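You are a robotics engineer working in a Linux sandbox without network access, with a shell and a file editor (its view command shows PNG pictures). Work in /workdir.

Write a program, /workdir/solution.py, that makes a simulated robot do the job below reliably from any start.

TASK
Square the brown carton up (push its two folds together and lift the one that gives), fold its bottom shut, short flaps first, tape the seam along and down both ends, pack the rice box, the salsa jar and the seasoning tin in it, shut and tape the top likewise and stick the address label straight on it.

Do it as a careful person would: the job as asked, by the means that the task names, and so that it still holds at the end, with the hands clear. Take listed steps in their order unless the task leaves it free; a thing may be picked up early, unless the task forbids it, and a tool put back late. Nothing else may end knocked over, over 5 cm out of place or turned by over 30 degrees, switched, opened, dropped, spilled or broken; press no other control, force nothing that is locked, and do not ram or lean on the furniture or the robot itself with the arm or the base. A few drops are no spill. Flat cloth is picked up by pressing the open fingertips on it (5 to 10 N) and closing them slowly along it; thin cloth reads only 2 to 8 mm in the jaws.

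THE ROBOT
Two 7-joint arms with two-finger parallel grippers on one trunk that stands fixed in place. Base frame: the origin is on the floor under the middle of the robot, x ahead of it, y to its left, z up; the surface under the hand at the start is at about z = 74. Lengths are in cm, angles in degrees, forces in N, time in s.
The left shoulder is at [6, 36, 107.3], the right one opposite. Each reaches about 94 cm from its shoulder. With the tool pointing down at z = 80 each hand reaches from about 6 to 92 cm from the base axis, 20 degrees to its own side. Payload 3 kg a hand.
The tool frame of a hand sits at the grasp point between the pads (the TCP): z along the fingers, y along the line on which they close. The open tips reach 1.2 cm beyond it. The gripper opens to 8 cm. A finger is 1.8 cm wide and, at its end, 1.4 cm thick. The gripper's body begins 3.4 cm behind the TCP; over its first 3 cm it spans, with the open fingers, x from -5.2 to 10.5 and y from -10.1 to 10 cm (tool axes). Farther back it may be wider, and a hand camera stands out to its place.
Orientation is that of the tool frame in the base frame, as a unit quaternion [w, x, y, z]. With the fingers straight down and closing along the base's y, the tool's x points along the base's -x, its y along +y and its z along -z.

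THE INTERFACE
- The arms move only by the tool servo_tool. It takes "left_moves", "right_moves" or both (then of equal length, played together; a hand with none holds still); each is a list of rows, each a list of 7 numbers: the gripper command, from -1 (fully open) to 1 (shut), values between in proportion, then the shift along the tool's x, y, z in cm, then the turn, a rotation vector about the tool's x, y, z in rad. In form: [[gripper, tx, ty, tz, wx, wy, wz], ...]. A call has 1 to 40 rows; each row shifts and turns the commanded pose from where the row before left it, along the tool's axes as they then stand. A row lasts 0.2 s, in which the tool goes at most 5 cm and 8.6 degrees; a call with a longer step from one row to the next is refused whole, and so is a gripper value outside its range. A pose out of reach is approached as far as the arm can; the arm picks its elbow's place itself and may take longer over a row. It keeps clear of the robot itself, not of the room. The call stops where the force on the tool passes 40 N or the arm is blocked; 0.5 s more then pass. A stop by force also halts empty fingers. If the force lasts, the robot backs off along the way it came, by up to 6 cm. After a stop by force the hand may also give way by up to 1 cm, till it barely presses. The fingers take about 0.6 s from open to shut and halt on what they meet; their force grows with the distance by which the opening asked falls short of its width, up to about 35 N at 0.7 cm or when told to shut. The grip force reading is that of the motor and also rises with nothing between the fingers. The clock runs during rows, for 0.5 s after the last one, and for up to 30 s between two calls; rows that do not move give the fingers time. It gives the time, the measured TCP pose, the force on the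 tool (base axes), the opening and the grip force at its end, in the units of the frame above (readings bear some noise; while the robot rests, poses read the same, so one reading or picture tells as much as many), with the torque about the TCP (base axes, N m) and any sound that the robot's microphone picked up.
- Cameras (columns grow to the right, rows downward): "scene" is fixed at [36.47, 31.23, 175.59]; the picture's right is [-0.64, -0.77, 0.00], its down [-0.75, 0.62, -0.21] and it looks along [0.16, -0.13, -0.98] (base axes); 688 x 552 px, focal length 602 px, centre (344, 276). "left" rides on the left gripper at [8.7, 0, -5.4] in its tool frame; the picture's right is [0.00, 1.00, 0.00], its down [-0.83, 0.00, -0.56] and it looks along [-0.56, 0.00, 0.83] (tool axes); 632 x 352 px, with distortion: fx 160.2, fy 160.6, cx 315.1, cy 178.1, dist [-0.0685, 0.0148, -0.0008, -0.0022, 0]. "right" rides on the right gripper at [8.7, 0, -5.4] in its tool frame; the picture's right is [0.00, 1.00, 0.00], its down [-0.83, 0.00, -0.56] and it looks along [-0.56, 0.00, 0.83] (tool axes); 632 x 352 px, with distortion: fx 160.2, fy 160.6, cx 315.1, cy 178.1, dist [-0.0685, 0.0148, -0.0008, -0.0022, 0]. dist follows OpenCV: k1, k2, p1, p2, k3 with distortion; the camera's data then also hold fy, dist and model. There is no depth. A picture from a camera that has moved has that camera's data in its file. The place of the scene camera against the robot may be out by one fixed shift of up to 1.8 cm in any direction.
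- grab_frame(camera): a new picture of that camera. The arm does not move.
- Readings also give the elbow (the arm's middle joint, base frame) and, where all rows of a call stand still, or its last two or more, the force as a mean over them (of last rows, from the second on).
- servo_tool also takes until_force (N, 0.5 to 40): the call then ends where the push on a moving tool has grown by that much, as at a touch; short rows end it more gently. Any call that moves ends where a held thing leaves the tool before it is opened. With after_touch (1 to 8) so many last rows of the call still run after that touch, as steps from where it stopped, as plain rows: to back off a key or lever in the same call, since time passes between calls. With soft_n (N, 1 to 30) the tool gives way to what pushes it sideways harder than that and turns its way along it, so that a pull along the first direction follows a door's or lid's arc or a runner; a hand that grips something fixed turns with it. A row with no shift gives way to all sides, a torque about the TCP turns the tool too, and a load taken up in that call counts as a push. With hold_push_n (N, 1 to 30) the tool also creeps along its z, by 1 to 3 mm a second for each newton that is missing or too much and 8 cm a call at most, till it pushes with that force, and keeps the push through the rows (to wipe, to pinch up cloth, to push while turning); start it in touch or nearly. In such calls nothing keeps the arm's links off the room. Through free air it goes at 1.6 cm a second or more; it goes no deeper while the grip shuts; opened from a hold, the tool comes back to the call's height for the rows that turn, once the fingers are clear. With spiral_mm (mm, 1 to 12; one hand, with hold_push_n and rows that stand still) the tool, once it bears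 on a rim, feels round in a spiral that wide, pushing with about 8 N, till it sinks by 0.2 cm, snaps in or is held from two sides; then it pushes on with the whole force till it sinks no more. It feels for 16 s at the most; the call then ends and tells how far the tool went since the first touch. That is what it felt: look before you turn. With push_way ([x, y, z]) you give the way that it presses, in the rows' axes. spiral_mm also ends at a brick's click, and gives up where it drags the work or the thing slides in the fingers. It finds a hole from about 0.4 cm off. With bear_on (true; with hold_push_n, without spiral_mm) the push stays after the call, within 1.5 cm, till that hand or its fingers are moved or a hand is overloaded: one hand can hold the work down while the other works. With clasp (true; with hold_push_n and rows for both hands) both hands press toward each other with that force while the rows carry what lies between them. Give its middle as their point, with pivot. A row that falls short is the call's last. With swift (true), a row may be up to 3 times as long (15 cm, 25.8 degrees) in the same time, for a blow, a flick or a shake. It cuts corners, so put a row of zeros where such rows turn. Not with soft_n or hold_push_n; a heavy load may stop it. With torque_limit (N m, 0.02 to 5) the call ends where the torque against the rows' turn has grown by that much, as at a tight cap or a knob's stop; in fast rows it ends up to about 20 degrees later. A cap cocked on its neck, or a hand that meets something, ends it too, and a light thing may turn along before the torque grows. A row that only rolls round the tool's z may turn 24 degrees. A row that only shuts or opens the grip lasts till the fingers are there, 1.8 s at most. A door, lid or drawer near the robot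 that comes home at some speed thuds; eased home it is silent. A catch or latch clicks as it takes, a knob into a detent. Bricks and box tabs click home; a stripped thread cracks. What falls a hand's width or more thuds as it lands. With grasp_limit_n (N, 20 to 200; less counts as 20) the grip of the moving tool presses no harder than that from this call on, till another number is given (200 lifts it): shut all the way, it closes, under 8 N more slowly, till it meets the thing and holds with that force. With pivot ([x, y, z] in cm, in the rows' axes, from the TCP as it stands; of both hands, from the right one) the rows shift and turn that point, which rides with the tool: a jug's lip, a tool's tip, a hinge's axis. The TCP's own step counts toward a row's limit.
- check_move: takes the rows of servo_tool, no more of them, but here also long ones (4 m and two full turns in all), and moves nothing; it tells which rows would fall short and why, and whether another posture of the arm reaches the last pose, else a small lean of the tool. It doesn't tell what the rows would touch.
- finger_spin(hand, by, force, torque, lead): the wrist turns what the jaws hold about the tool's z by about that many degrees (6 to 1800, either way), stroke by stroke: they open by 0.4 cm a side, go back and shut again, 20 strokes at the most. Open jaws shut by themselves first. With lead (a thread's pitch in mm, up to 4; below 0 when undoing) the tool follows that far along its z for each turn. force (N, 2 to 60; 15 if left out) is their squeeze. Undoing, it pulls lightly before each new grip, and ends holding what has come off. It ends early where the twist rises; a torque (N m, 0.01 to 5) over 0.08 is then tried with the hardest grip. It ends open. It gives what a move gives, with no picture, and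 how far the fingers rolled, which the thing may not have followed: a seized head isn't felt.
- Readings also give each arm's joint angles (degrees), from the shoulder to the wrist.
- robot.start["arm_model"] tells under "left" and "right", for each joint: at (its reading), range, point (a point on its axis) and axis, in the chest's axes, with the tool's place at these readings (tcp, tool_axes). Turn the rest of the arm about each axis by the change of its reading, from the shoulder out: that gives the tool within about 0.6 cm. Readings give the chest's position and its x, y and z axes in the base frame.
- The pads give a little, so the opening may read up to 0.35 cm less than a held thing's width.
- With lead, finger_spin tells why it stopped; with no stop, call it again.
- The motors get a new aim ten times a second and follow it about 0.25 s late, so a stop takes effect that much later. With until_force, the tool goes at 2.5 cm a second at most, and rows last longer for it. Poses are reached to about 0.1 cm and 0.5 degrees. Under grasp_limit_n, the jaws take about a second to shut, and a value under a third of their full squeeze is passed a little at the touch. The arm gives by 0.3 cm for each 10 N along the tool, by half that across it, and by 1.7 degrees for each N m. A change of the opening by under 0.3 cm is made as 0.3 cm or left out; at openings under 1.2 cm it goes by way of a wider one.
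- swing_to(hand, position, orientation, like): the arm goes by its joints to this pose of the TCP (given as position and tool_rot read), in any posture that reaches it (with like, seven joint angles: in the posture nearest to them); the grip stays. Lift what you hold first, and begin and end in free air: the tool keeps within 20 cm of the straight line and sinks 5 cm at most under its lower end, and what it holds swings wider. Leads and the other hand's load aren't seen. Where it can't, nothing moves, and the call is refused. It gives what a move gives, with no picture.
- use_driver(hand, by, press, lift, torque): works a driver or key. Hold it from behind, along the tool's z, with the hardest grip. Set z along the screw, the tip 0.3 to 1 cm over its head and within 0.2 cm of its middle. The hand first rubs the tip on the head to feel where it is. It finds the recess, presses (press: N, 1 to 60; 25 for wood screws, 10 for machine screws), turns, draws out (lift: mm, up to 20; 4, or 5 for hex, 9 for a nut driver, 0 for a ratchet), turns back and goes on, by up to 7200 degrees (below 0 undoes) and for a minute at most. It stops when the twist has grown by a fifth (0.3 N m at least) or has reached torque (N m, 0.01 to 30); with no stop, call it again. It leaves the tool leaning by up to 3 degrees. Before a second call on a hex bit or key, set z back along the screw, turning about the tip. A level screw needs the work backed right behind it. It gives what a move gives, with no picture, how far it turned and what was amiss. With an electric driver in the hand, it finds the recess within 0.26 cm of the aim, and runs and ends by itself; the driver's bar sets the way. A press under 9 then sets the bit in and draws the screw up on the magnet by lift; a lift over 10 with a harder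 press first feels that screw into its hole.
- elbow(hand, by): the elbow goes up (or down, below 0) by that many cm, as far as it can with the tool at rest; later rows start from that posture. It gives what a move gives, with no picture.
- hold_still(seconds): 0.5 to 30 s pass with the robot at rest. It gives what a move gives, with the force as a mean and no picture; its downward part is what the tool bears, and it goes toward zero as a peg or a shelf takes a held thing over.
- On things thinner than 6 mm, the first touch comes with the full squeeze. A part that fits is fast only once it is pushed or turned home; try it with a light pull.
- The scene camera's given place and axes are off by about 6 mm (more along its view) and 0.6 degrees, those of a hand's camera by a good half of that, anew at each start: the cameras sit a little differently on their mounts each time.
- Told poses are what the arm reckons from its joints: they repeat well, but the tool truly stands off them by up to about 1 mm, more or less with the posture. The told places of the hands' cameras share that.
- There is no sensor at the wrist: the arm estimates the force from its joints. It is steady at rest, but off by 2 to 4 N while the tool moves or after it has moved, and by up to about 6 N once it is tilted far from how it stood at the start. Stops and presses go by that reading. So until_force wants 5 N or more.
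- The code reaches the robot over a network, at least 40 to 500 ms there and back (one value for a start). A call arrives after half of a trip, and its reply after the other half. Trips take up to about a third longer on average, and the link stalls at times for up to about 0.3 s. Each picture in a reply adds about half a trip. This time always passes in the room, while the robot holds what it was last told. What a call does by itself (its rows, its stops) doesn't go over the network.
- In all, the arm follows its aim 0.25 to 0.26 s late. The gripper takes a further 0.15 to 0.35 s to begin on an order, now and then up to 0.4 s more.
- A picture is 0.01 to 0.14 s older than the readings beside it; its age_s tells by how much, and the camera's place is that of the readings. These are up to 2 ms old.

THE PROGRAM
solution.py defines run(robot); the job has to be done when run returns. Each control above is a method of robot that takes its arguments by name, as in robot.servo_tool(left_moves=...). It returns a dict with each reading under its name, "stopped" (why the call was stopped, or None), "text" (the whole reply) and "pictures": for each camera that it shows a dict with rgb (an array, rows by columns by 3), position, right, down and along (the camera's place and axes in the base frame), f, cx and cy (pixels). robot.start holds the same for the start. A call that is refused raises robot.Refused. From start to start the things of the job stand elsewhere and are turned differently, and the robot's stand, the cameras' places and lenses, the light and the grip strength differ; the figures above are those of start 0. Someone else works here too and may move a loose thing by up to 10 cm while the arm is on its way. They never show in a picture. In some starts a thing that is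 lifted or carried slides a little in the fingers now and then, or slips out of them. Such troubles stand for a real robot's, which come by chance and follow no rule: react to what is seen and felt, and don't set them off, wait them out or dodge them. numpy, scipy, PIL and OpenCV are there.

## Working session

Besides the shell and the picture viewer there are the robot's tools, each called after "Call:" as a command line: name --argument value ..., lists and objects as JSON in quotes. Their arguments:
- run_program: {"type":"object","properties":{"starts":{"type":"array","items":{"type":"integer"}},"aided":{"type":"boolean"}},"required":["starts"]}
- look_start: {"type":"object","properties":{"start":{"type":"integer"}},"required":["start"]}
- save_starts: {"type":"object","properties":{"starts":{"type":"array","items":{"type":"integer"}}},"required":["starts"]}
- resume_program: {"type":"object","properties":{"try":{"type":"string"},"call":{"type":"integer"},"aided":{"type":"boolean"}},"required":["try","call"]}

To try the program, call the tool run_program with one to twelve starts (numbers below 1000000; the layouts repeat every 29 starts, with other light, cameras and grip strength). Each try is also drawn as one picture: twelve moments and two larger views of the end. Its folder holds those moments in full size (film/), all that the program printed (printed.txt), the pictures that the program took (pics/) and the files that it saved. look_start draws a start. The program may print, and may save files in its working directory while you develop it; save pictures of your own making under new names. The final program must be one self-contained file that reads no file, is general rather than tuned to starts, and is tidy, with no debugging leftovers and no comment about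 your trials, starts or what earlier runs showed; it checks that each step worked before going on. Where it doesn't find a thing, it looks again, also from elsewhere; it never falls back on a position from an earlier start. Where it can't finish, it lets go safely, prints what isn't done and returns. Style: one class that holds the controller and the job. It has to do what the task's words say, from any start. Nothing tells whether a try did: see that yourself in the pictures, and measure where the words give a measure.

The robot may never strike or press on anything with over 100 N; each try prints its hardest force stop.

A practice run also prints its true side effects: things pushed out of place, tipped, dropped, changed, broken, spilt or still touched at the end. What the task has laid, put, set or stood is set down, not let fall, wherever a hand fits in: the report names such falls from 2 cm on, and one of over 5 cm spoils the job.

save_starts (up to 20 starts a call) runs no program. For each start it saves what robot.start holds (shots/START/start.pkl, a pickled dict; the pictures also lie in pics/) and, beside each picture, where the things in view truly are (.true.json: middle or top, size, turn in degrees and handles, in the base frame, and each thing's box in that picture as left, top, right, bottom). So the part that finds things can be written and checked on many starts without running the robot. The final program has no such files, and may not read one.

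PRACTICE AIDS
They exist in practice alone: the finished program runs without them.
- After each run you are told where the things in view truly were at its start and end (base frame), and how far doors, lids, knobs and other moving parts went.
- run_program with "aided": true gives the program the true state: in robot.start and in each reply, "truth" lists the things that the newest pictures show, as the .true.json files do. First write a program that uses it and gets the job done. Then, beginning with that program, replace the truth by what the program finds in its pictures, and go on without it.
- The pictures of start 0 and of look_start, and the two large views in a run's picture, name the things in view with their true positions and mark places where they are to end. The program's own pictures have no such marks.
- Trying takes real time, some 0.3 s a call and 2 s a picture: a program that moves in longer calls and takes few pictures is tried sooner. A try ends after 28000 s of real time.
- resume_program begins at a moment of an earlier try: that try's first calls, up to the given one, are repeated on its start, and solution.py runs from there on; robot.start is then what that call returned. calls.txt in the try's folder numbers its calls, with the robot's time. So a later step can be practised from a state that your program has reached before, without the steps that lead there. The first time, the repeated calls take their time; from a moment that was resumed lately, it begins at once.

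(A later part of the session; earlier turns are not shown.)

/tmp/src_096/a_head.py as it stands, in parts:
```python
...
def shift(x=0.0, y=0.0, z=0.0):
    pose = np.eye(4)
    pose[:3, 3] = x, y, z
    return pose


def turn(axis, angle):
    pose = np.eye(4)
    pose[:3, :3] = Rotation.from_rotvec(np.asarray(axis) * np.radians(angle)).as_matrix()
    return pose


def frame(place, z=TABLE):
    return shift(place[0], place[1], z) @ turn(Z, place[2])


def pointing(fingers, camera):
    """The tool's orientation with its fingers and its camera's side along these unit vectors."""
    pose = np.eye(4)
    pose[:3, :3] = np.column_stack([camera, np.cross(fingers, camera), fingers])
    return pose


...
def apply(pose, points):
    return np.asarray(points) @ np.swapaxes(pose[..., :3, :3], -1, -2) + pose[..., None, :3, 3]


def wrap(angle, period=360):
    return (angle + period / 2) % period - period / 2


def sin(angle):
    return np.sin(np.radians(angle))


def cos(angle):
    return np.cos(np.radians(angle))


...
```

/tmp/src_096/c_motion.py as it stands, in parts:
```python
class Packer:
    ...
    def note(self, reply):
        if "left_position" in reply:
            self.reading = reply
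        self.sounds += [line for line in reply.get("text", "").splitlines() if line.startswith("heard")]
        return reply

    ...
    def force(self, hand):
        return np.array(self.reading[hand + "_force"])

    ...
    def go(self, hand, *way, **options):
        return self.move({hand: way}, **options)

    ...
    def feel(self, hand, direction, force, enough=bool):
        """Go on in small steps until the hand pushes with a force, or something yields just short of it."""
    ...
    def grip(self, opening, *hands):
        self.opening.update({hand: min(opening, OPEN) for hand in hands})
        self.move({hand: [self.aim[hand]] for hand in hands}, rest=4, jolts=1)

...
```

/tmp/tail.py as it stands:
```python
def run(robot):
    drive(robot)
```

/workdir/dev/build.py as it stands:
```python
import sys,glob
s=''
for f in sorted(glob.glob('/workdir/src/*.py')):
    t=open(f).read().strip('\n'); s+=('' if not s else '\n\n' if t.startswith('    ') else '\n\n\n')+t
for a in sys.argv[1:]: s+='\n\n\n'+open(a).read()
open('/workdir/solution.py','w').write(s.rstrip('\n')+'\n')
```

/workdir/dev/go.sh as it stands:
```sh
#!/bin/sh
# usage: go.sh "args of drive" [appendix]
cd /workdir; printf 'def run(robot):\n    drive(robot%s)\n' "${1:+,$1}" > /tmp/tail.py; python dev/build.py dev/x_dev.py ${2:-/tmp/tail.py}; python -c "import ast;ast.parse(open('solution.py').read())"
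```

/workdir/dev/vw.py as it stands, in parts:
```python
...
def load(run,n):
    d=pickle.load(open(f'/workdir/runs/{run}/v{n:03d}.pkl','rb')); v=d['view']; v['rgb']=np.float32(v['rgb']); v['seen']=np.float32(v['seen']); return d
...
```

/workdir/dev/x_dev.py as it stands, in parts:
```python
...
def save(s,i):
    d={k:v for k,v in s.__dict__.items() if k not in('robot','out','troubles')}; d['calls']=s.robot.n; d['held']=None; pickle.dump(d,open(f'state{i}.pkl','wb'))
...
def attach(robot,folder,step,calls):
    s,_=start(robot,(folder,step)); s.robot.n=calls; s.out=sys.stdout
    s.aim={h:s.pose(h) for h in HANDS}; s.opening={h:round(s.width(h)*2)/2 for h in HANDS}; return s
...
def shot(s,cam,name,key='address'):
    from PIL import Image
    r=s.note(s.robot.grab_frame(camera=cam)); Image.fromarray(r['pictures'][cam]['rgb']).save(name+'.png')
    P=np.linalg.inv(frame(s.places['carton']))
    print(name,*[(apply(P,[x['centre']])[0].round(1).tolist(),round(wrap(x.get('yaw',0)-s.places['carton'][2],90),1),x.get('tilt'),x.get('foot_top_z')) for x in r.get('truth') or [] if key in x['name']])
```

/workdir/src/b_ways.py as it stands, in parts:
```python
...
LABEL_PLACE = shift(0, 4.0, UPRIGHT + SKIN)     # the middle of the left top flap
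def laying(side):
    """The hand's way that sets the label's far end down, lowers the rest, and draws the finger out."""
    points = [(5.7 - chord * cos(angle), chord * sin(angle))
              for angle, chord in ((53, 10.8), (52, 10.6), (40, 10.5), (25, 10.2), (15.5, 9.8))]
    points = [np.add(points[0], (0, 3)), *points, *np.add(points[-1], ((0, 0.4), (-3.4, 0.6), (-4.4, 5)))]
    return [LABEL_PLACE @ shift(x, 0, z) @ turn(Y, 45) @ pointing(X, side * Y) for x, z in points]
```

```bash
cd /workdir && cat > /tmp/x.py <<'E'
def pic(s,h,name):
    from PIL import Image
    r=s.note(s.robot.grab_frame(camera=h)); Image.fromarray(r['pictures'][h]['rgb']).save(name+'.png')
def run(robot):
    s=attach(robot,'097_start2017',15,495); s.opening['left']=0; h='left'; s.load[h]=[(0,0,z,3) for z in (4,8)]; s.QUIET=True
    way=frame(s.places['carton'])@laying(-1)
    s.go(h,way[0],rest=3); shot(s,h,'a0')
    for i in range(1,6):
        s.go(h,way[i],step=0.4,rest=3); shot(s,h,f'a{i}'); print(s.force(h))
    s.opening[h]=1.4; s.go(h,way[-3],rest=4); shot(s,h,'a6')
    s.go(h,shift(-1.5)@way[-3],step=.4,rest=1); shot(s,h,'a7')
    s.go(h,way[-2],step=.4,rest=1); shot(s,h,'a8')
    s.go(h,way[-1],step=.4,rest=1); shot(s,h,'a9')
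E
dev/go.sh "" /tmp/x.py; sed -n 1,140p src/c_motion.py
```

```text
class Packer:
    """The controller of the two arms, and the job."""

    def __init__(self, robot):
        self.robot = robot
        self.reading = robot.start
        self.sounds = []
        self.arms = {hand: self.arm_model(hand) for hand in HANDS}
        self.aim = {hand: self.pose(hand) for hand in HANDS}
        self.opening = {hand: OPEN for hand in HANDS}
        self.load = {hand: () for hand in HANDS}
        self.mounts = {hand: mount_error(robot.start["pictures"][hand], self.pose(hand)) for hand in HANDS}
        self.tints = {hand: tint_of(robot.start["pictures"][hand]) for hand in HANDS}
        self.state = "flat"     # the model that the carton now has
        self.places = {}        # of the things that stand on the table
        self.fallen = {}        # the models of goods that have fallen over
        self.table = AHEAD
        self.held = None
        self.home = None        # where the gun belongs
        self.peeler = None      # the hand that took the label, and its camera's side
        self.label = None       # where the label was seen on the carton
        self.filled = 0         # the area that the packed goods show
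        self.shunned = {hand: [] for hand in HANDS}     # postures in which a step went wrong
        self.rooted = set()     # goods that cannot be taken out of the way
        self.troubles = RuntimeError, robot.Refused

    # Readings

    def note(self, reply):
        if "left_position" in reply:
            self.reading = reply
        self.sounds += [line for line in reply.get("text", "").splitlines() if line.startswith("heard")]
        return reply

    def pose(self, hand):
        pose = shift(*self.reading[hand + "_position"])
        pose[:3, :3] = Rotation.from_quat(np.roll(self.reading[hand + "_tool_rot"], -1)).as_matrix()
        return pose

    def force(self, hand):
        return np.array(self.reading[hand + "_force"])

    def width(self, hand):
        return self.reading[hand + "_grip_width"]

    def joints(self, hand):
        return np.array(self.reading[hand + "_joint angles"], float)

    # Kinematics, for many postures at once

    def arm_model(self, hand):
        """An arm's joints and tool in the base frame."""
        start = self.robot.start
        model = start["arm_model"][hand]
        chest = shift(*start["chest position"])
        chest[:3, :3] = np.array(start["chest axes"]).T
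        tool = shift(*model["tcp"])
        tool[:3, :3] = Rotation.from_matrix(np.array(model["tool_axes"]).T).as_matrix()
        axes = np.array(model["axis"]) @ chest[:3, :3].T
        axes /= np.linalg.norm(axes, axis=1, keepdims=True)
        return {"zero": np.array(model["at"]), "range": np.array(model["range"]).T, "axes": axes,
                "points": apply(chest, model["point"]), "tool": chest @ tool,
                "cross": np.cross(np.eye(3), axes[:, None])}

    def forward(self, hand, postures):
        """The tool's poses, and a point on each joint's axis and that axis."""
        arm = self.arms[hand]
        angles = (postures - arm["zero"])[:, :, None, None]
        steps = np.eye(3) + sin(angles) * arm["cross"] + (1 - cos(angles)) * (arm["cross"] @ arm["cross"])
        link = np.tile(np.eye(4), (len(postures), 1, 1))
        points, axes = np.empty((2, len(postures), 7, 3))
        for i in range(7):
            points[:, i] = link[:, :3, :3] @ arm["points"][i] + link[:, :3, 3]
            axes[:, i] = link[:, :3, :3] @ arm["axes"][i]
            link[:, :3, :3] = link[:, :3, :3] @ steps[:, i]
            link[:, :3, 3] = points[:, i] - link[:, :3, :3] @ arm["points"][i]
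        return link @ arm["tool"], points, axes

    def inverse(self, hand, postures, goal, rounds=4):
        """Move the postures to a pose by the least turn of the joints, as the robot does."""
        (low, high), free = self.arms[hand]["range"], 1
        for left in range(rounds, -1, -1):
            tool, points, axes = self.forward(hand, postures)
            spin = Rotation.from_matrix(goal[..., :3, :3] @ tool[:, :3, :3].transpose(0, 2, 1)).as_rotvec()
            error = np.c_[(goal[..., :3, 3] - tool[:, :3, 3]) / 100, spin]
            miss = np.linalg.norm(error, axis=1)
            if not left or miss.max() < 1e-3:
                return postures, miss
            slopes = jacobian(tool, points, axes) * free
            square = slopes.transpose(0, 2, 1) @ slopes + 1e-4 * np.eye(6)
            change = (slopes @ np.linalg.solve(square, error[..., None]))[..., 0]
            change *= np.minimum(1, 0.4 / (np.abs(change).max(1, keepdims=True) + 1e-9))
            postures = postures + np.degrees(change)
            free = np.where((postures < low) | (postures > high), 0.05, 1)[:, :, None]
            postures = np.clip(postures, low, high)

    def sweep(self, hand, starts, ends):
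        """The postures and the tool's poses along swings from starts to ends."""
        postures = np.linspace(starts, ends, 7, axis=-2)
        return postures, self.forward(hand, postures.reshape(-1, 7))[0].reshape(*postures.shape[:-1], 4, 4)

    def routes(self, hand, starts, ends, halvings=3):
        """The postures to swing through from starts to ends, so that the tool keeps near the straight line."""
        if not halvings:
            return np.stack([starts, ends], 1)
        postures, tools = self.sweep(hand, starts, ends)
        astray = stray(tools) > 0.6
        tools[:, 3, :3, 3] = tools[:, ::6, :3, 3].mean(1)
        middles = np.where(astray[:, None], self.inverse(hand, postures[:, 3], tools[:, 3], 10)[0], postures[:, 3])
        return np.concatenate([self.routes(hand, starts, middles, halvings - 1)[:, :-1],
                               self.routes(hand, middles, ends, halvings - 1)], 1)

    def arm_balls(self, hand, postures):
        """Balls that fill an arm from the shoulder to the wrist; the forearm bulges to one side."""
        tool, points, axes = self.forward(hand, postures.reshape(-1, 7))
        shoulder, elbow, wrist = points[:, 1], points[:, 3], points[:, 4]
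        upper, fore, bulge = (-SIDE[hand] * axes[:, i] for i in (2, 4, 5))
        balls = [(shoulder + upper * length, 7.5) for length in (-10, 0, 12, 24)]
        balls += [(elbow + axes[:, 3] * out, 6.3) for out in (-5, 5)]
        balls += [(wrist - fore * back + bulge * out, radius) for back, out, radius in (
            (27, 0, 6.2), (19, 3, 5.8), (13, 8, 3.8), (7, 9, 3.8), (0, 7, 5.2), (0, 0, 5.2))]
        balls += [(tool[:, :3, 3] - tool[:, :3, 2] * back, 4.7) for back in (17, 24)]
        balls = np.stack([np.c_[centre, np.full(len(centre), radius)] for centre, radius in balls], 1)
        return balls.reshape(postures.shape[:-1] + balls.shape[1:])

    def robot_balls(self, hand):
        return np.r_[self.arm_balls(hand, self.joints(hand)),
                     hand_balls(self.pose(hand), self.width(hand), self.load[hand])]

    # Planning

    def model(self, name):
        return self.state if name == "carton" else self.fallen.get(name, name)

    def others(self, *names):
        """The models and places of all things but the named ones."""
        return {self.model(name): place for name, place in self.places.items() if name not in names}

    def obstacles(self, *names):
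```

Call:
resume_program --try "097_start2017" --call 495 --aided true

```text
start 2017: the program ran to its end; ended at 909 s after 20 calls; force stops 1, the hardest at 40 N; side effects: none; picture: runs/098_start2017/film.png
truly, at the start (base frame, cm): brown carton middle [47.7, 20.5, 74.2], turned -71.0 degrees; rice box middle [40.8, 40.0, 77.6], turned 87.0 degrees; brown carton inside top [43.4, 19.0, 82.3], turned -71.0 degrees; salsa jar middle [34.3, -12.3, 77.5], turned -68.0 degrees; seasoning tin middle [51.5, 47.2, 77.7], turned 13.0 degrees; address label middle [49.2, 59.9, 81.5], turned -87.0 degrees; label feeder middle [51.8, 60.0, 77.7], turned -87.0 degrees; brown carton back top flap middle [61.5, 8.3, 75.1], turned to 0.0 degrees (shut 90.0, open 0.0); brown carton back wall middle [52.8, 5.3, 75.1], turned to 178.0 degrees (shut 90.0, open 0.0); brown carton left wall middle [46.5, 23.8, 74.8], turned to 2.0 degrees (shut 90.0, open 0.0); brown carton left top flap middle [54.8, 26.6, 74.8], turned to 0.0 degrees (shut 90.0, open 0.0); brown carton left bottom flap middle [38.2, 21.0, 74.8], turned to 0.0 degrees (shut 90.0, open 0.0); brown carton back bottom flap middle [44.2, 2.4, 75.1], turned to 0.0 degrees (shut 90.0, open 0.0); red tape gun middle [58.2, -17.8, 76.9], turned 32.0 degrees; brown carton front top flap middle [56.3, 23.4, 74.2], turned to 0.0 degrees (shut 90.0, open 0.0); brown carton front bottom flap middle [39.0, 17.5, 74.2], turned to 0.0 degrees (shut 90.0, open 0.0)
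truly, at the end (base frame, cm): brown carton middle [53.0, 19.3, 79.2], turned 18.0 degrees; address label middle [55.2, 15.6, 84.5], turned -77.0 degrees; brown carton left top flap middle [48.5, 9.4, 83.9], turned to 89.9 degrees (shut 90.0, open 0.0); brown carton front top flap middle [54.2, 15.5, 84.3], turned to 90.2 degrees (shut 90.0, open 0.0); brown carton back top flap middle [57.3, 7.8, 84.3], turned to 90.0 degrees (shut 90.0, open 0.0); brown carton left wall middle [44.6, 8.0, 79.2], turned to 87.7 degrees (shut 90.0, open 0.0); brown carton right top flap middle [63.1, 13.8, 83.9], turned to 89.9 degrees (shut 90.0, open 0.0); brown carton back wall middle [58.6, 3.9, 79.2], turned to 92.3 degrees (shut 90.0, open 0.0); brown carton right wall middle [66.9, 15.2, 79.2], turned to 87.7 degrees (shut 90.0, open 0.0); red tape gun middle [58.4, -17.6, 76.9], turned 33.0 degrees; leaflet middle [85.8, 24.6, 87.3], turned -88.0 degrees
truly, parts that move: brown carton back top flap turns from 90 (shut) to 0 (open) degrees: 0 at the start, -42.9 to 90.3 on the way, 90 at the end; brown carton back wall turns from 90 (shut) to 0 (open) degrees: 178 at the start, 45 to 178 on the way, 92.3 at the end; brown carton left wall turns from 90 (shut) to 0 (open) degrees: 2 at the start, 2 to 135 on the way, 87.7 at the end; brown carton left top flap turns from 90 (shut) to 0 (open) degrees: 0 at the start, -83.6 to 95 on the way, 89.9 at the end; brown carton left bottom flap turns from 90 (shut) to 0 (open) degrees: 0 at the start, -0.1 to 162.7 on the way, 89.7 at the end; brown carton back bottom flap turns from 90 (shut) to 0 (open) degrees: 0 at the start, 0 to 90.3 on the way, 90 at the end; brown carton front top flap turns from 90 (shut) to 0 (open) degrees: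 0 at the start, -43.4 to 90.2 on the way, 90.2 at the end; brown carton front bottom flap turns from 90 (shut) to 0 (open) degrees: 0 at the start, 0 to 90.3 on the way, 90 at the end
a0 ([2.1, 4.2, 18.0], np.float64(-0.1), 56, [87.5, 96.6])
a1 ([2.2, 4.2, 15.0], np.float64(-0.1), 55, [84.5, 93.5])
[1.  1.2 1.2]
a2 ([2.3, 4.2, 14.9], np.float64(-0.1), 53, [84.5, 93.3])
[0.9 0.7 0.7]
a3 ([1.5, 4.1, 14.1], np.float64(-0.1), 40, [84.5, 91.7])
[0.9 2.8 0.5]
a4 ([1.0, 4.2, 12.8], np.float64(-0.1), 24, [84.5, 89.2])
[-0.3  2.7  2.8]
a5 ([0.7, 4.1, 12.2], np.float64(-0.1), 9, [84.5, 87.9])
[-2.4  0.5 14.7]
a6 ([0.5, 4.1, 12.0], np.float64(-0.1), 17, [84.5, 87.6])
a7 ([0.3, 4.1, 11.5], np.float64(-0.1), 9, [84.5, 86.5])
a8 ([0.1, 4.1, 10.5], np.float64(-0.1), 0, [84.5, 84.5])
a9 ([0.1, 4.1, 10.5], np.float64(-0.1), 0, [84.5, 84.5])
```

```bash
cd /workdir; python - <<'E'
import cv2,numpy as np
ims=[cv2.resize(cv2.imread(f'runs/098_start2017/a{i}.png')[90:310,200:440],(300,275),interpolation=cv2.INTER_CUBIC) for i in (1,2,3,4,5,6,7,8)]
cv2.imwrite('/tmp/m.png',np.vstack([np.hstack(ims[:4]),np.hstack(ims[4:])]))
E
```

```text
(no output)
```

View /tmp/m.png

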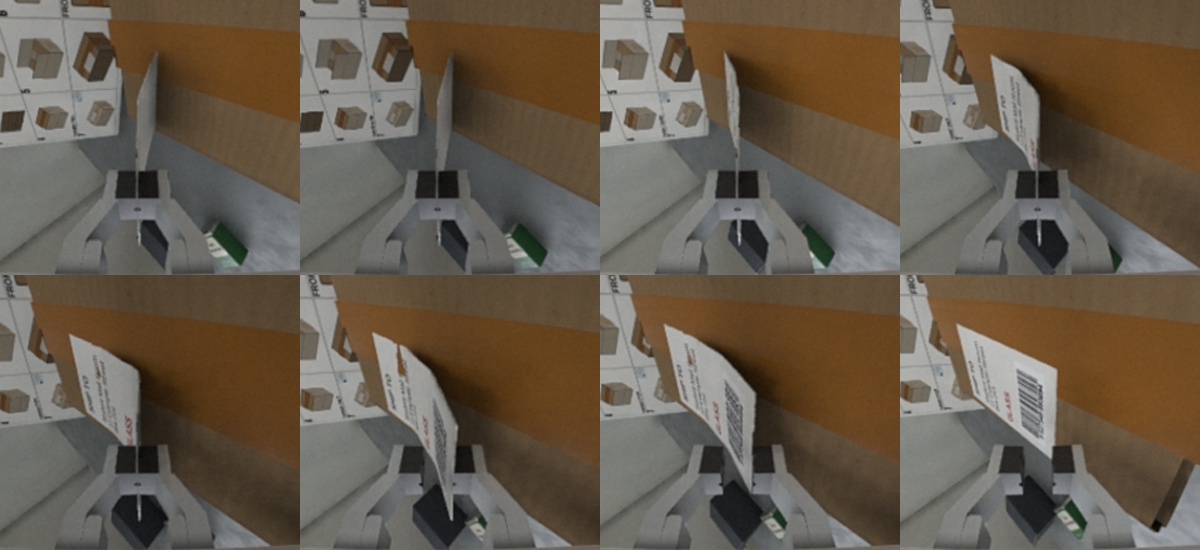

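```bash
cd /workdir && cat > /tmp/xl.py <<'E'
def lab(s):
    r=s.note(s.robot.grab_frame(camera='left')); P=np.linalg.inv(frame(s.places['carton']))
    return [(apply(P,[x['centre']])[0].round(1).tolist(),round(wrap(x.get('yaw',0)-s.places['carton'][2],90),1),x.get('tilt'),x.get('foot_top_z')) for x in r.get('truth') or [] if 'address' in x['name']]
def setup(robot):
    s=attach(robot,'097_start2017',15,495); s.opening['left']=0; s.load['left']=[(0,0,z,3) for z in (4,8)]; s.QUIET=True
    s.places['carton']=np.array([55.8,11.6,16.8]); return s,'left',frame(s.places['carton'])
def H(x,z,t=45): return LABEL_PLACE@shift(x,0,z)@turn(Y,t)@pointing(X,-Y)
def A(a,c): return 5.7-c*cos(a),c*sin(a)
E
cat /tmp/xl.py > /tmp/x.py; cat >> /tmp/x.py <<'E'
def run(robot):
    s,h,P=setup(robot)
    for a,c in ((40,10.5),(32,10.35),(25,10.2),(20,10),(15.5,9.8)):
        s.grip(0,h); s.go(h,P@H(A(53,10.8)[0],A(53,10.8)[1]+3),rest=3)
        pts=[p for p in ((53,10.8),(52,10.6),(40,10.5),(25,10.2)) if p[0]>a]+[(a,c)]
        s.go(h,*[P@H(*A(*p)) for p in pts],step=.4,rest=5); x,z=A(a,c)
        s.opening[h]=1.4; s.go(h,P@H(x,z+.4),rest=4)
        s.go(h,P@H(x-3.4,z+.6),P@H(x-4.4,z+5),step=.4); s.go(h,shift(z=5)@s.aim[h],rest=1)
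        r=lab(s); print(a,r)
        if r and r[0][3][1]<85.5: break
E
dev/go.sh "" /tmp/x.py
```

```text
(no output)
```

Call:
resume_program --try "097_start2017" --call 495 --aided true

```text
start 2017: the program ran to its end; ended at 972 s after 35 calls; force stops 0; side effects: parcel label is still touched; picture: runs/099_start2017/film.png
truly, at the start (base frame, cm): brown carton middle [47.7, 20.5, 74.2], turned -71.0 degrees; rice box middle [40.8, 40.0, 77.6], turned 87.0 degrees; brown carton inside top [43.4, 19.0, 82.3], turned -71.0 degrees; salsa jar middle [34.3, -12.3, 77.5], turned -68.0 degrees; seasoning tin middle [51.5, 47.2, 77.7], turned 13.0 degrees; address label middle [49.2, 59.9, 81.5], turned -87.0 degrees; label feeder middle [51.8, 60.0, 77.7], turned -87.0 degrees; brown carton back top flap middle [61.5, 8.3, 75.1], turned to 0.0 degrees (shut 90.0, open 0.0); brown carton back wall middle [52.8, 5.3, 75.1], turned to 178.0 degrees (shut 90.0, open 0.0); brown carton left wall middle [46.5, 23.8, 74.8], turned to 2.0 degrees (shut 90.0, open 0.0); brown carton left top flap middle [54.8, 26.6, 74.8], turned to 0.0 degrees (shut 90.0, open 0.0); brown carton left bottom flap middle [38.2, 21.0, 74.8], turned to 0.0 degrees (shut 90.0, open 0.0); brown carton back bottom flap middle [44.2, 2.4, 75.1], turned to 0.0 degrees (shut 90.0, open 0.0); red tape gun middle [58.2, -17.8, 76.9], turned 32.0 degrees; brown carton front top flap middle [56.3, 23.4, 74.2], turned to 0.0 degrees (shut 90.0, open 0.0); brown carton front bottom flap middle [39.0, 17.5, 74.2], turned to 0.0 degrees (shut 90.0, open 0.0)
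truly, at the end (base frame, cm): brown carton middle [53.1, 19.4, 79.2], turned 18.0 degrees; seasoning tin middle [44.0, 45.9, 75.7], turned -97.0 degrees; address label middle [50.1, 12.0, 91.9], turned -95.0 degrees; brown carton left top flap middle [48.5, 9.5, 83.9], turned to 89.7 degrees (shut 90.0, open 0.0); brown carton front top flap middle [54.3, 15.5, 84.3], turned to 90.0 degrees (shut 90.0, open 0.0); brown carton back top flap middle [57.4, 7.9, 84.3], turned to 89.8 degrees (shut 90.0, open 0.0); brown carton left wall middle [44.7, 8.2, 79.2], turned to 87.7 degrees (shut 90.0, open 0.0); brown carton right top flap middle [63.1, 13.8, 83.9], turned to 89.7 degrees (shut 90.0, open 0.0); brown carton back wall middle [58.6, 4.0, 79.2], turned to 92.3 degrees (shut 90.0, open 0.0); brown carton right wall middle [67.0, 15.2, 79.2], turned to 87.7 degrees (shut 90.0, open 0.0); red tape gun middle [58.4, -17.6, 76.9], turned 33.0 degrees; leaflet middle [85.8, 24.6, 87.3], turned -88.0 degrees
truly, parts that move: brown carton back top flap turns from 90 (shut) to 0 (open) degrees: 0 at the start, 0 to 90.1 on the way, 89.8 at the end; brown carton back wall turns from 90 (shut) to 0 (open) degrees: 178 at the start, 92.3 to 178 on the way, 92.3 at the end; brown carton left wall turns from 90 (shut) to 0 (open) degrees: 2 at the start, 2 to 87.7 on the way, 87.7 at the end; brown carton left top flap turns from 90 (shut) to 0 (open) degrees: 0 at the start, 0 to 89.9 on the way, 89.7 at the end; brown carton left bottom flap turns from 90 (shut) to 0 (open) degrees: 0 at the start, 0 to 0 on the way, 0 at the end; brown carton back bottom flap turns from 90 (shut) to 0 (open) degrees: 0 at the start, 0 to 0 on the way, 0 at the end; brown carton front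 top flap turns from 90 (shut) to 0 (open) degrees: 0 at the start, 0 to 90.2 on the way, 90 at the end; brown carton front bottom flap turns from 90 (shut) to 0 (open) degrees: 0 at the start, 0 to 0 on the way, 0 at the end
40 [([-4.3, 4.2, 22.7], np.float64(0.2), 55, [92.1, 101.2])]
32 [([-5.0, 4.2, 21.4], np.float64(0.2), 55, [90.8, 99.9])]
25 [([-7.3, 4.5, 19.3], np.float64(0.2), 86, [87.4, 99.3])]
20 [([-10.0, 3.5, 18.5], np.float64(2.2), 119, [87.1, 97.8])]
15.5 [([-5.3, 2.0, 17.9], np.float64(-21.8), 55, [86.5, 97.2])]
```

```bash
cd /workdir && cat /tmp/xl.py > /tmp/x.py; cat >> /tmp/x.py <<'E'
def E(x,z,t): return H(x-1.2*cos(t)+0.7*sin(t),z+1.2*sin(t)+0.7*cos(t),t)
def run(robot):
    s,h,P=setup(robot)
    for a,c in ((25,10.2),):
        s.grip(0,h); s.go(h,P@H(A(53,10.8)[0],A(53,10.8)[1]+3),rest=3)
        pts=[p for p in ((53,10.8),(52,10.6),(40,10.5),(25,10.2)) if p[0]>a]+[(a,c)]
        s.go(h,*[P@H(*A(*p)) for p in pts],step=.4,rest=5); x,z=A(a,c); shot(s,h,'a1')
        s.opening[h]=1.4; s.go(h,P@H(x,z+.4),rest=4); shot(s,h,'a2')
        x,z=x+0.35,z-0.95
        s.go(h,P@E(x,z,80),step=.4,rest=1); shot(s,h,'a3')
        for i in (1,2,3):
            s.go(h,P@E(x-i*1.2,z,80),step=.4,rest=1); shot(s,h,f'a{3+i}')
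        s.go(h,shift(z=5)@s.aim[h],rest=1); shot(s,h,'a7')
        s.go(h,shift(z=5)@s.aim[h],rest=1); shot(s,h,'a8')
E
dev/go.sh "" /tmp/x.py; cat > /tmp/mm.py <<'E'
import cv2,numpy as np,sys
ims=[cv2.resize(cv2.imread(f'/workdir/runs/{sys.argv[1]}/a{i}.png')[90:310,200:440],(300,275),interpolation=cv2.INTER_CUBIC) for i in range(1,9)]
cv2.imwrite('/tmp/m.png',np.vstack([np.hstack(ims[:4]),np.hstack(ims[4:])]))
E
```

```text
(no output)
```

Call:
resume_program --try "097_start2017" --call 495 --aided true

```text
start 2017: the program ran to its end; ended at 909 s after 18 calls; force stops 0; side effects: parcel label is still touched; picture: runs/100_start2017/film.png
truly, at the start (base frame, cm): brown carton middle [47.7, 20.5, 74.2], turned -71.0 degrees; rice box middle [40.8, 40.0, 77.6], turned 87.0 degrees; brown carton inside top [43.4, 19.0, 82.3], turned -71.0 degrees; salsa jar middle [34.3, -12.3, 77.5], turned -68.0 degrees; seasoning tin middle [51.5, 47.2, 77.7], turned 13.0 degrees; address label middle [49.2, 59.9, 81.5], turned -87.0 degrees; label feeder middle [51.8, 60.0, 77.7], turned -87.0 degrees; brown carton back top flap middle [61.5, 8.3, 75.1], turned to 0.0 degrees (shut 90.0, open 0.0); brown carton back wall middle [52.8, 5.3, 75.1], turned to 178.0 degrees (shut 90.0, open 0.0); brown carton left wall middle [46.5, 23.8, 74.8], turned to 2.0 degrees (shut 90.0, open 0.0); brown carton left top flap middle [54.8, 26.6, 74.8], turned to 0.0 degrees (shut 90.0, open 0.0); brown carton left bottom flap middle [38.2, 21.0, 74.8], turned to 0.0 degrees (shut 90.0, open 0.0); brown carton back bottom flap middle [44.2, 2.4, 75.1], turned to 0.0 degrees (shut 90.0, open 0.0); red tape gun middle [58.2, -17.8, 76.9], turned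 32.0 degrees; brown carton front top flap middle [56.3, 23.4, 74.2], turned to 0.0 degrees (shut 90.0, open 0.0); brown carton front bottom flap middle [39.0, 17.5, 74.2], turned to 0.0 degrees (shut 90.0, open 0.0)
truly, at the end (base frame, cm): brown carton middle [52.9, 19.3, 79.2], turned 18.0 degrees; seasoning tin middle [44.0, 45.9, 75.7], turned -97.0 degrees; address label middle [48.4, 14.0, 94.0], turned -73.0 degrees; brown carton left top flap middle [48.5, 9.4, 83.9], turned to 89.8 degrees (shut 90.0, open 0.0); brown carton front top flap middle [54.2, 15.4, 84.3], turned to 90.1 degrees (shut 90.0, open 0.0); brown carton back top flap middle [57.3, 7.8, 84.3], turned to 90.0 degrees (shut 90.0, open 0.0); brown carton left wall middle [44.6, 8.0, 79.2], turned to 87.7 degrees (shut 90.0, open 0.0); brown carton right top flap middle [63.1, 13.8, 83.9], turned to 89.8 degrees (shut 90.0, open 0.0); brown carton back wall middle [58.6, 3.9, 79.2], turned to 92.3 degrees (shut 90.0, open 0.0); brown carton right wall middle [66.9, 15.2, 79.2], turned to 87.7 degrees (shut 90.0, open 0.0); red tape gun middle [58.4, -17.6, 76.9], turned 33.0 degrees; leaflet middle [85.8, 24.6, 87.3], turned -88.0 degrees
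truly, parts that move: brown carton back top flap turns from 90 (shut) to 0 (open) degrees: 0 at the start, 0 to 90.1 on the way, 90 at the end; brown carton back wall turns from 90 (shut) to 0 (open) degrees: 178 at the start, 92.3 to 178 on the way, 92.3 at the end; brown carton left wall turns from 90 (shut) to 0 (open) degrees: 2 at the start, 2 to 87.7 on the way, 87.7 at the end; brown carton left top flap turns from 90 (shut) to 0 (open) degrees: 0 at the start, 0 to 89.9 on the way, 89.8 at the end; brown carton left bottom flap turns from 90 (shut) to 0 (open) degrees: 0 at the start, 0 to 0 on the way, 0 at the end; brown carton back bottom flap turns from 90 (shut) to 0 (open) degrees: 0 at the start, 0 to 0 on the way, 0 at the end; brown carton front top flap turns from 90 (shut) to 0 (open) degrees: 0 at the start, 0 to 90.2 on the way, 90.1 at the end; brown carton front bottom flap turns from 90 (shut) to 0 (open) degrees: 0 at the start, 0 to 0 on the way, 0 at the end
a1 ([0.9, 4.2, 12.9], np.float64(-0.8), 24, [84.4, 89.3])
a2 ([0.5, 4.2, 12.8], np.float64(-0.8), 24, [84.5, 89.1])
a3 ([1.3, 4.2, 13.0], np.float64(-0.8), 26, [84.5, 89.6])
a4 ([0.1, 4.2, 13.1], np.float64(-0.8), 27, [84.5, 89.7])
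a5 ([-1.1, 4.2, 13.0], np.float64(0.2), 26, [84.5, 89.6])
a6 ([-2.3, 4.2, 13.0], np.float64(0.2), 26, [84.5, 89.6])
a7 ([-4.6, 4.3, 15.6], np.float64(0.2), 64, [84.5, 94.6])
a8 ([-6.4, 4.4, 20.0], np.float64(0.2), 82, [88.3, 99.8])
```

```bash
cd /workdir && python /tmp/mm.py 100_start2017
```

```text
(no output)
```

View /tmp/m.png

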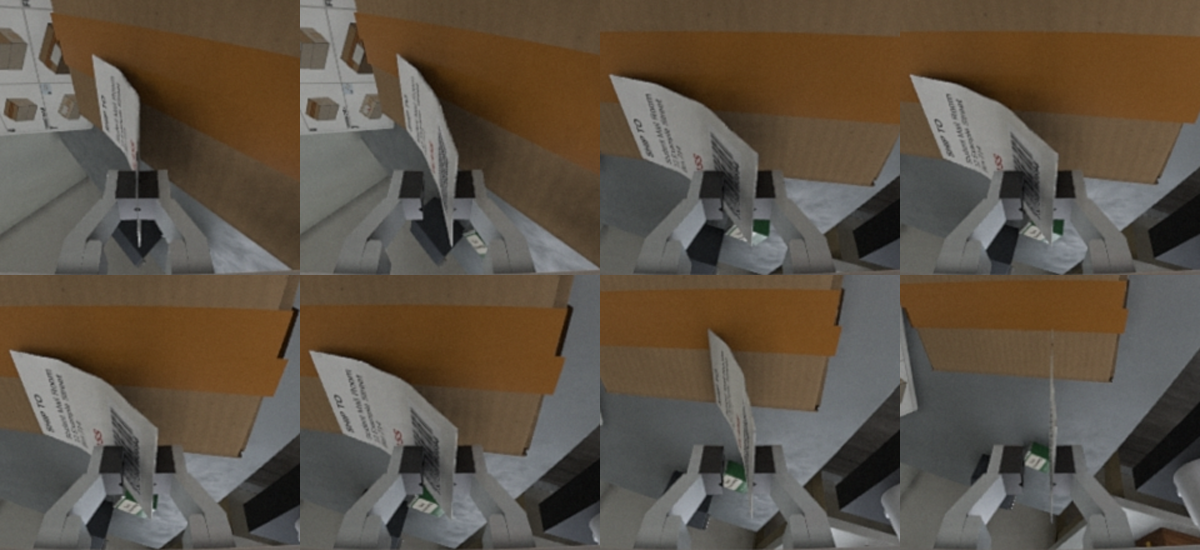

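```bash
cd /workdir && cat /tmp/xl.py > /tmp/x.py; cat >> /tmp/x.py <<'E'
def E(x,z,t): return H(x-1.2*cos(t),z+1.2*sin(t),t)
def run(robot):
    s,h,P=setup(robot)
    s.go(h,P@H(A(53,10.8)[0],A(53,10.8)[1]+3),rest=3)
    s.go(h,*[P@H(*A(*p)) for p in ((53,10.8),(52,10.6),(40,10.5))],P@E(-2.6,4,60),step=.4,rest=1)
    k=0
    for z in (3,2.5,2,1.6,1.2,0.9):
        k+=1
        s.grip(0,h); s.go(h,P@E(-2.6,z,70),step=.4,rest=4); a=lab(s); shot(s,h,f'a{k}'); f=s.force(h)
        s.opening[h]=1.4; s.go(h,P@E(-2.6,z+.2,70),rest=4); b=lab(s)
        s.go(h,P@E(-3.4,z+.2,70),step=.4,rest=1); c=lab(s)
        print(z,f,a,b,c)
        if b[0][0][0]-c[0][0][0]<0.5: break
    s.go(h,P@E(-6,z+.4,70),step=.4,rest=1); shot(s,h,'a7')
    s.go(h,shift(z=5)@s.aim[h],step=.4,rest=1); shot(s,h,'a8')
E
dev/go.sh "" /tmp/x.py; cat > /tmp/mm.py <<'E'
import cv2,numpy as np,sys
def g(i):
    im=cv2.imread(f'/workdir/runs/{sys.argv[1]}/a{i}.png')
    return np.zeros((275,300,3),np.uint8) if im is None else cv2.resize(im[90:310,200:440],(300,275),interpolation=cv2.INTER_CUBIC)
ims=[g(i) for i in range(1,9)]
cv2.imwrite('/tmp/m.png',np.vstack([np.hstack(ims[:4]),np.hstack(ims[4:])]))
E
```

```text
(no output)
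```

Call:
resume_program --try "097_start2017" --call 495 --aided true

```text
start 2017: the program ran to its end; ended at 904 s after 14 calls; force stops 0; side effects: parcel label is still touched; picture: runs/101_start2017/film.png
truly, at the start (base frame, cm): brown carton middle [47.7, 20.5, 74.2], turned -71.0 degrees; rice box middle [40.8, 40.0, 77.6], turned 87.0 degrees; brown carton inside top [43.4, 19.0, 82.3], turned -71.0 degrees; salsa jar middle [34.3, -12.3, 77.5], turned -68.0 degrees; seasoning tin middle [51.5, 47.2, 77.7], turned 13.0 degrees; address label middle [49.2, 59.9, 81.5], turned -87.0 degrees; label feeder middle [51.8, 60.0, 77.7], turned -87.0 degrees; brown carton back top flap middle [61.5, 8.3, 75.1], turned to 0.0 degrees (shut 90.0, open 0.0); brown carton back wall middle [52.8, 5.3, 75.1], turned to 178.0 degrees (shut 90.0, open 0.0); brown carton left wall middle [46.5, 23.8, 74.8], turned to 2.0 degrees (shut 90.0, open 0.0); brown carton left top flap middle [54.8, 26.6, 74.8], turned to 0.0 degrees (shut 90.0, open 0.0); brown carton left bottom flap middle [38.2, 21.0, 74.8], turned to 0.0 degrees (shut 90.0, open 0.0); brown carton back bottom flap middle [44.2, 2.4, 75.1], turned to 0.0 degrees (shut 90.0, open 0.0); red tape gun middle [58.2, -17.8, 76.9], turned 32.0 degrees; brown carton front top flap middle [56.3, 23.4, 74.2], turned to 0.0 degrees (shut 90.0, open 0.0); brown carton front bottom flap middle [39.0, 17.5, 74.2], turned to 0.0 degrees (shut 90.0, open 0.0)
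truly, at the end (base frame, cm): brown carton middle [52.9, 19.3, 79.2], turned 18.0 degrees; seasoning tin middle [44.0, 45.9, 75.7], turned -97.0 degrees; address label middle [50.3, 14.2, 89.4], turned -75.0 degrees; brown carton left top flap middle [48.4, 9.4, 83.9], turned to 89.8 degrees (shut 90.0, open 0.0); brown carton front top flap middle [54.2, 15.5, 84.3], turned to 90.1 degrees (shut 90.0, open 0.0); brown carton back top flap middle [57.3, 7.8, 84.3], turned to 90.0 degrees (shut 90.0, open 0.0); brown carton left wall middle [44.6, 8.0, 79.2], turned to 87.7 degrees (shut 90.0, open 0.0); brown carton right top flap middle [63.0, 13.8, 83.9], turned to 89.8 degrees (shut 90.0, open 0.0); brown carton back wall middle [58.5, 3.9, 79.2], turned to 92.3 degrees (shut 90.0, open 0.0); brown carton right wall middle [66.9, 15.2, 79.2], turned to 87.7 degrees (shut 90.0, open 0.0); red tape gun middle [58.4, -17.6, 76.9], turned 33.0 degrees; leaflet middle [85.8, 24.6, 87.3], turned -88.0 degrees
truly, parts that move: brown carton back top flap turns from 90 (shut) to 0 (open) degrees: 0 at the start, 0 to 90.1 on the way, 90 at the end; brown carton back wall turns from 90 (shut) to 0 (open) degrees: 178 at the start, 92.3 to 178 on the way, 92.3 at the end; brown carton left wall turns from 90 (shut) to 0 (open) degrees: 2 at the start, 2 to 87.7 on the way, 87.7 at the end; brown carton left top flap turns from 90 (shut) to 0 (open) degrees: 0 at the start, 0 to 89.9 on the way, 89.8 at the end; brown carton left bottom flap turns from 90 (shut) to 0 (open) degrees: 0 at the start, 0 to 0 on the way, 0 at the end; brown carton back bottom flap turns from 90 (shut) to 0 (open) degrees: 0 at the start, 0 to 0 on the way, 0 at the end; brown carton front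 top flap turns from 90 (shut) to 0 (open) degrees: 0 at the start, 0 to 90.2 on the way, 90.1 at the end; brown carton front bottom flap turns from 90 (shut) to 0 (open) degrees: 0 at the start, 0 to 0 on the way, 0 at the end
a1 ([1.0, 4.2, 12.8], np.float64(0.2), 16, [84.5, 89.1])
3 [1.7 1.5 0.3] [([1.0, 4.2, 12.8], np.float64(0.2), 16, [84.5, 89.1])] [([0.6, 4.2, 12.8], np.float64(0.2), 22, [84.5, 89.1])] [([0.4, 4.3, 12.8], np.float64(0.2), 24, [84.5, 89.1])]
a7 ([-2.2, 4.2, 12.9], np.float64(-0.8), 25, [84.5, 89.3])
a8 ([-4.5, 4.1, 15.4], np.float64(-1.8), 60, [84.5, 94.3])
```

```bash
cd /workdir && python /tmp/mm.py 101_start2017 2>/dev/null
```

```text
(no output)
```

View /tmp/m.png

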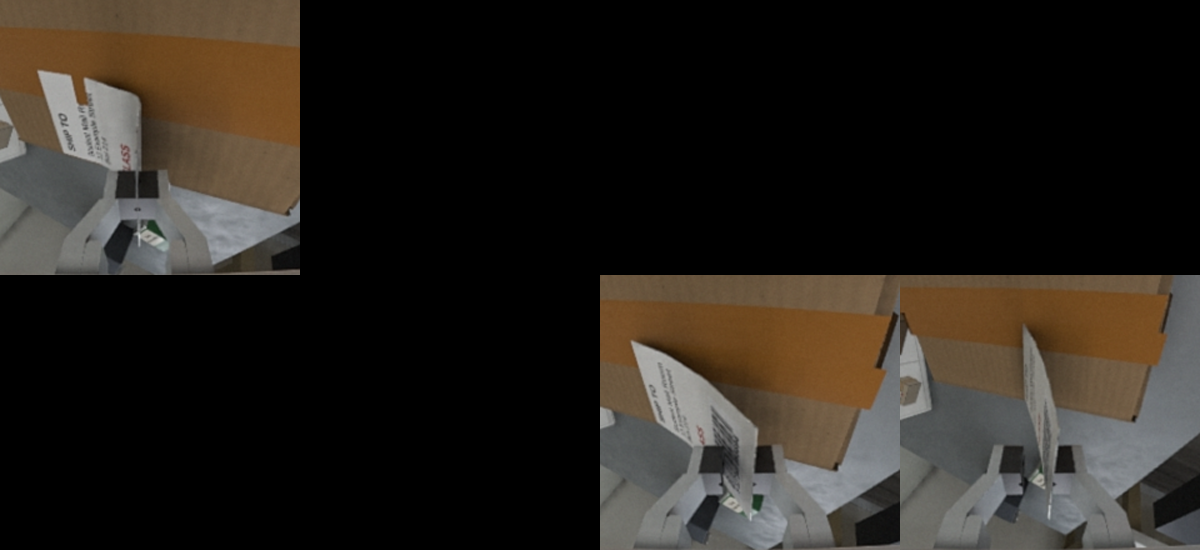

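```bash
cd /workdir && cat /tmp/xl.py > /tmp/x.py; cat >> /tmp/x.py <<'E'
W=4.4
def E(x,z,t): return H(x,z,t)@shift(0,-W/2,-1.2)
def run(robot):
    s,h,P=setup(robot)
    s.go(h,P@E(0,11,45),rest=3); s.grip(W,h); shot(s,h,'a1')
    s.go(h,*[P@E(*p) for p in ((0,7.8,45),(-1.5,5.9,45),(-2.5,4,60))],step=.4,rest=1); shot(s,h,'a2')
    s.go(h,*[P@E(*p) for p in ((-2.4,2.8,85),(-2.2,2.2,105))],step=.4,rest=1); shot(s,h,'a3')
    s.feel(h,-Z,7); shot(s,h,'a4')
    s.go(h,P@E(-2.2,2.1,105),P@E(-3.2,2.1,105),step=.4,rest=1); shot(s,h,'a5')
    s.go(h,P@E(-4.4,2.1,105),step=.4,rest=1); shot(s,h,'a6')
    s.go(h,P@E(-6.5,2.1,105),step=.4,rest=1); shot(s,h,'a7')
    s.go(h,shift(z=6)@s.aim[h],step=.4,rest=1); shot(s,h,'a8')
E
dev/go.sh "" /tmp/x.py
```

```text
(no output)
```

Call:
resume_program --try "097_start2017" --call 495 --aided true

```text
start 2017: the program ran to its end; ended at 915 s after 22 calls; force stops 0; side effects: none; picture: runs/102_start2017/film.png
truly, at the start (base frame, cm): brown carton middle [47.7, 20.5, 74.2], turned -71.0 degrees; rice box middle [40.8, 40.0, 77.6], turned 87.0 degrees; brown carton inside top [43.4, 19.0, 82.3], turned -71.0 degrees; salsa jar middle [34.3, -12.3, 77.5], turned -68.0 degrees; seasoning tin middle [51.5, 47.2, 77.7], turned 13.0 degrees; address label middle [49.2, 59.9, 81.5], turned -87.0 degrees; label feeder middle [51.8, 60.0, 77.7], turned -87.0 degrees; brown carton back top flap middle [61.5, 8.3, 75.1], turned to 0.0 degrees (shut 90.0, open 0.0); brown carton back wall middle [52.8, 5.3, 75.1], turned to 178.0 degrees (shut 90.0, open 0.0); brown carton left wall middle [46.5, 23.8, 74.8], turned to 2.0 degrees (shut 90.0, open 0.0); brown carton left top flap middle [54.8, 26.6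, 74.8], turned to 0.0 degrees (shut 90.0, open 0.0); brown carton left bottom flap middle [38.2, 21.0, 74.8], turned to 0.0 degrees (shut 90.0, open 0.0); brown carton back bottom flap middle [44.2, 2.4, 75.1], turned to 0.0 degrees (shut 90.0, open 0.0); red tape gun middle [58.2, -17.8, 76.9], turned 32.0 degrees; brown carton front top flap middle [56.3, 23.4, 74.2], turned to 0.0 degrees (shut 90.0, open 0.0); brown carton front bottom flap middle [39.0, 17.5, 74.2], turned to 0.0 degrees (shut 90.0, open 0.0)
truly, at the end (base frame, cm): brown carton middle [53.0, 19.3, 79.2], turned 18.0 degrees; seasoning tin middle [44.0, 45.9, 75.7], turned -97.0 degrees; address label middle [57.1, 16.4, 84.5], turned -74.0 degrees; brown carton front top flap middle [54.2, 15.4, 84.3], turned to 90.2 degrees (shut 90.0, open 0.0); brown carton left top flap middle [48.5, 9.4, 83.9], turned to 89.9 degrees (shut 90.0, open 0.0); brown carton back top flap middle [57.3, 7.8, 84.3], turned to 90.0 degrees (shut 90.0, open 0.0); brown carton right top flap middle [63.1, 13.8, 83.9], turned to 89.9 degrees (shut 90.0, open 0.0); brown carton left wall middle [44.6, 8.0, 79.2], turned to 87.7 degrees (shut 90.0, open 0.0); brown carton back wall middle [58.6, 3.9, 79.2], turned to 92.3 degrees (shut 90.0, open 0.0); brown carton right wall middle [66.9, 15.2, 79.2], turned to 87.7 degrees (shut 90.0, open 0.0); red tape gun middle [58.4, -17.6, 76.9], turned 33.0 degrees; leaflet middle [85.8, 24.6, 87.3], turned -88.0 degrees
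truly, parts that move: brown carton back top flap turns from 90 (shut) to 0 (open) degrees: 0 at the start, 0 to 90.1 on the way, 90 at the end; brown carton back wall turns from 90 (shut) to 0 (open) degrees: 178 at the start, 92.3 to 178 on the way, 92.3 at the end; brown carton left wall turns from 90 (shut) to 0 (open) degrees: 2 at the start, 2 to 87.7 on the way, 87.7 at the end; brown carton left top flap turns from 90 (shut) to 0 (open) degrees: 0 at the start, 0 to 89.9 on the way, 89.9 at the end; brown carton left bottom flap turns from 90 (shut) to 0 (open) degrees: 0 at the start, 0 to 0 on the way, 0 at the end; brown carton back bottom flap turns from 90 (shut) to 0 (open) degrees: 0 at the start, 0 to 0 on the way, 0 at the end; brown carton front top flap turns from 90 (shut) to 0 (open) degrees: 0 at the start, 0 to 90.2 on the way, 90.2 at the end; brown carton front bottom flap turns from 90 (shut) to 0 (open) degrees: 0 at the start, 0 to 0 on the way, 0 at the end
a1 ([2.1, 4.2, 18.3], np.float64(0.2), 55, [87.8, 96.9])
a2 ([1.4, 4.3, 13.3], np.float64(0.2), 30, [84.4, 90.2])
a3 ([3.2, 4.1, 12.5], np.float64(-0.8), 19, [84.5, 88.6])
[508 t904]      felt 1.2 [1.5, 0.1, 0.2, 2.5, 6.1] 10.9 w 4.3
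a4 ([2.6, 4.2, 10.5], np.float64(-0.8), 0, [84.5, 84.5])
[510 t907]      mv l [53.8 15.2 87.3] F[ 2.3  2.9 -0.1] w4.39
a5 ([2.6, 4.2, 10.5], np.float64(-0.8), 0, [84.5, 84.5])
[512 t908]      mv l [52.7 14.9 87.2] F[ 1.1  0.6 -0.7] w4.39
a6 ([2.6, 4.2, 10.5], np.float64(-0.8), 0, [84.5, 84.5])
[514 t911]      mv l [50.6 14.3 87.2] F[ 1.2  2.8 -2.1] w4.39
a7 ([2.6, 4.2, 10.5], np.float64(-0.8), 0, [84.5, 84.5])
[516 t915]      mv l [50.7 14.3 93.3] F[-1.1  3.6 -1.9] w4.39
a8 ([2.6, 4.2, 10.5], np.float64(-0.8), 0, [84.5, 84.5])
```

```bash
cd /workdir && sed -i 's/im\[90:310,200:440\]/im[80:322,184:448]/' /tmp/mm.py; python /tmp/mm.py 102_start2017 2>/dev/null
```

```text
(no output)
```

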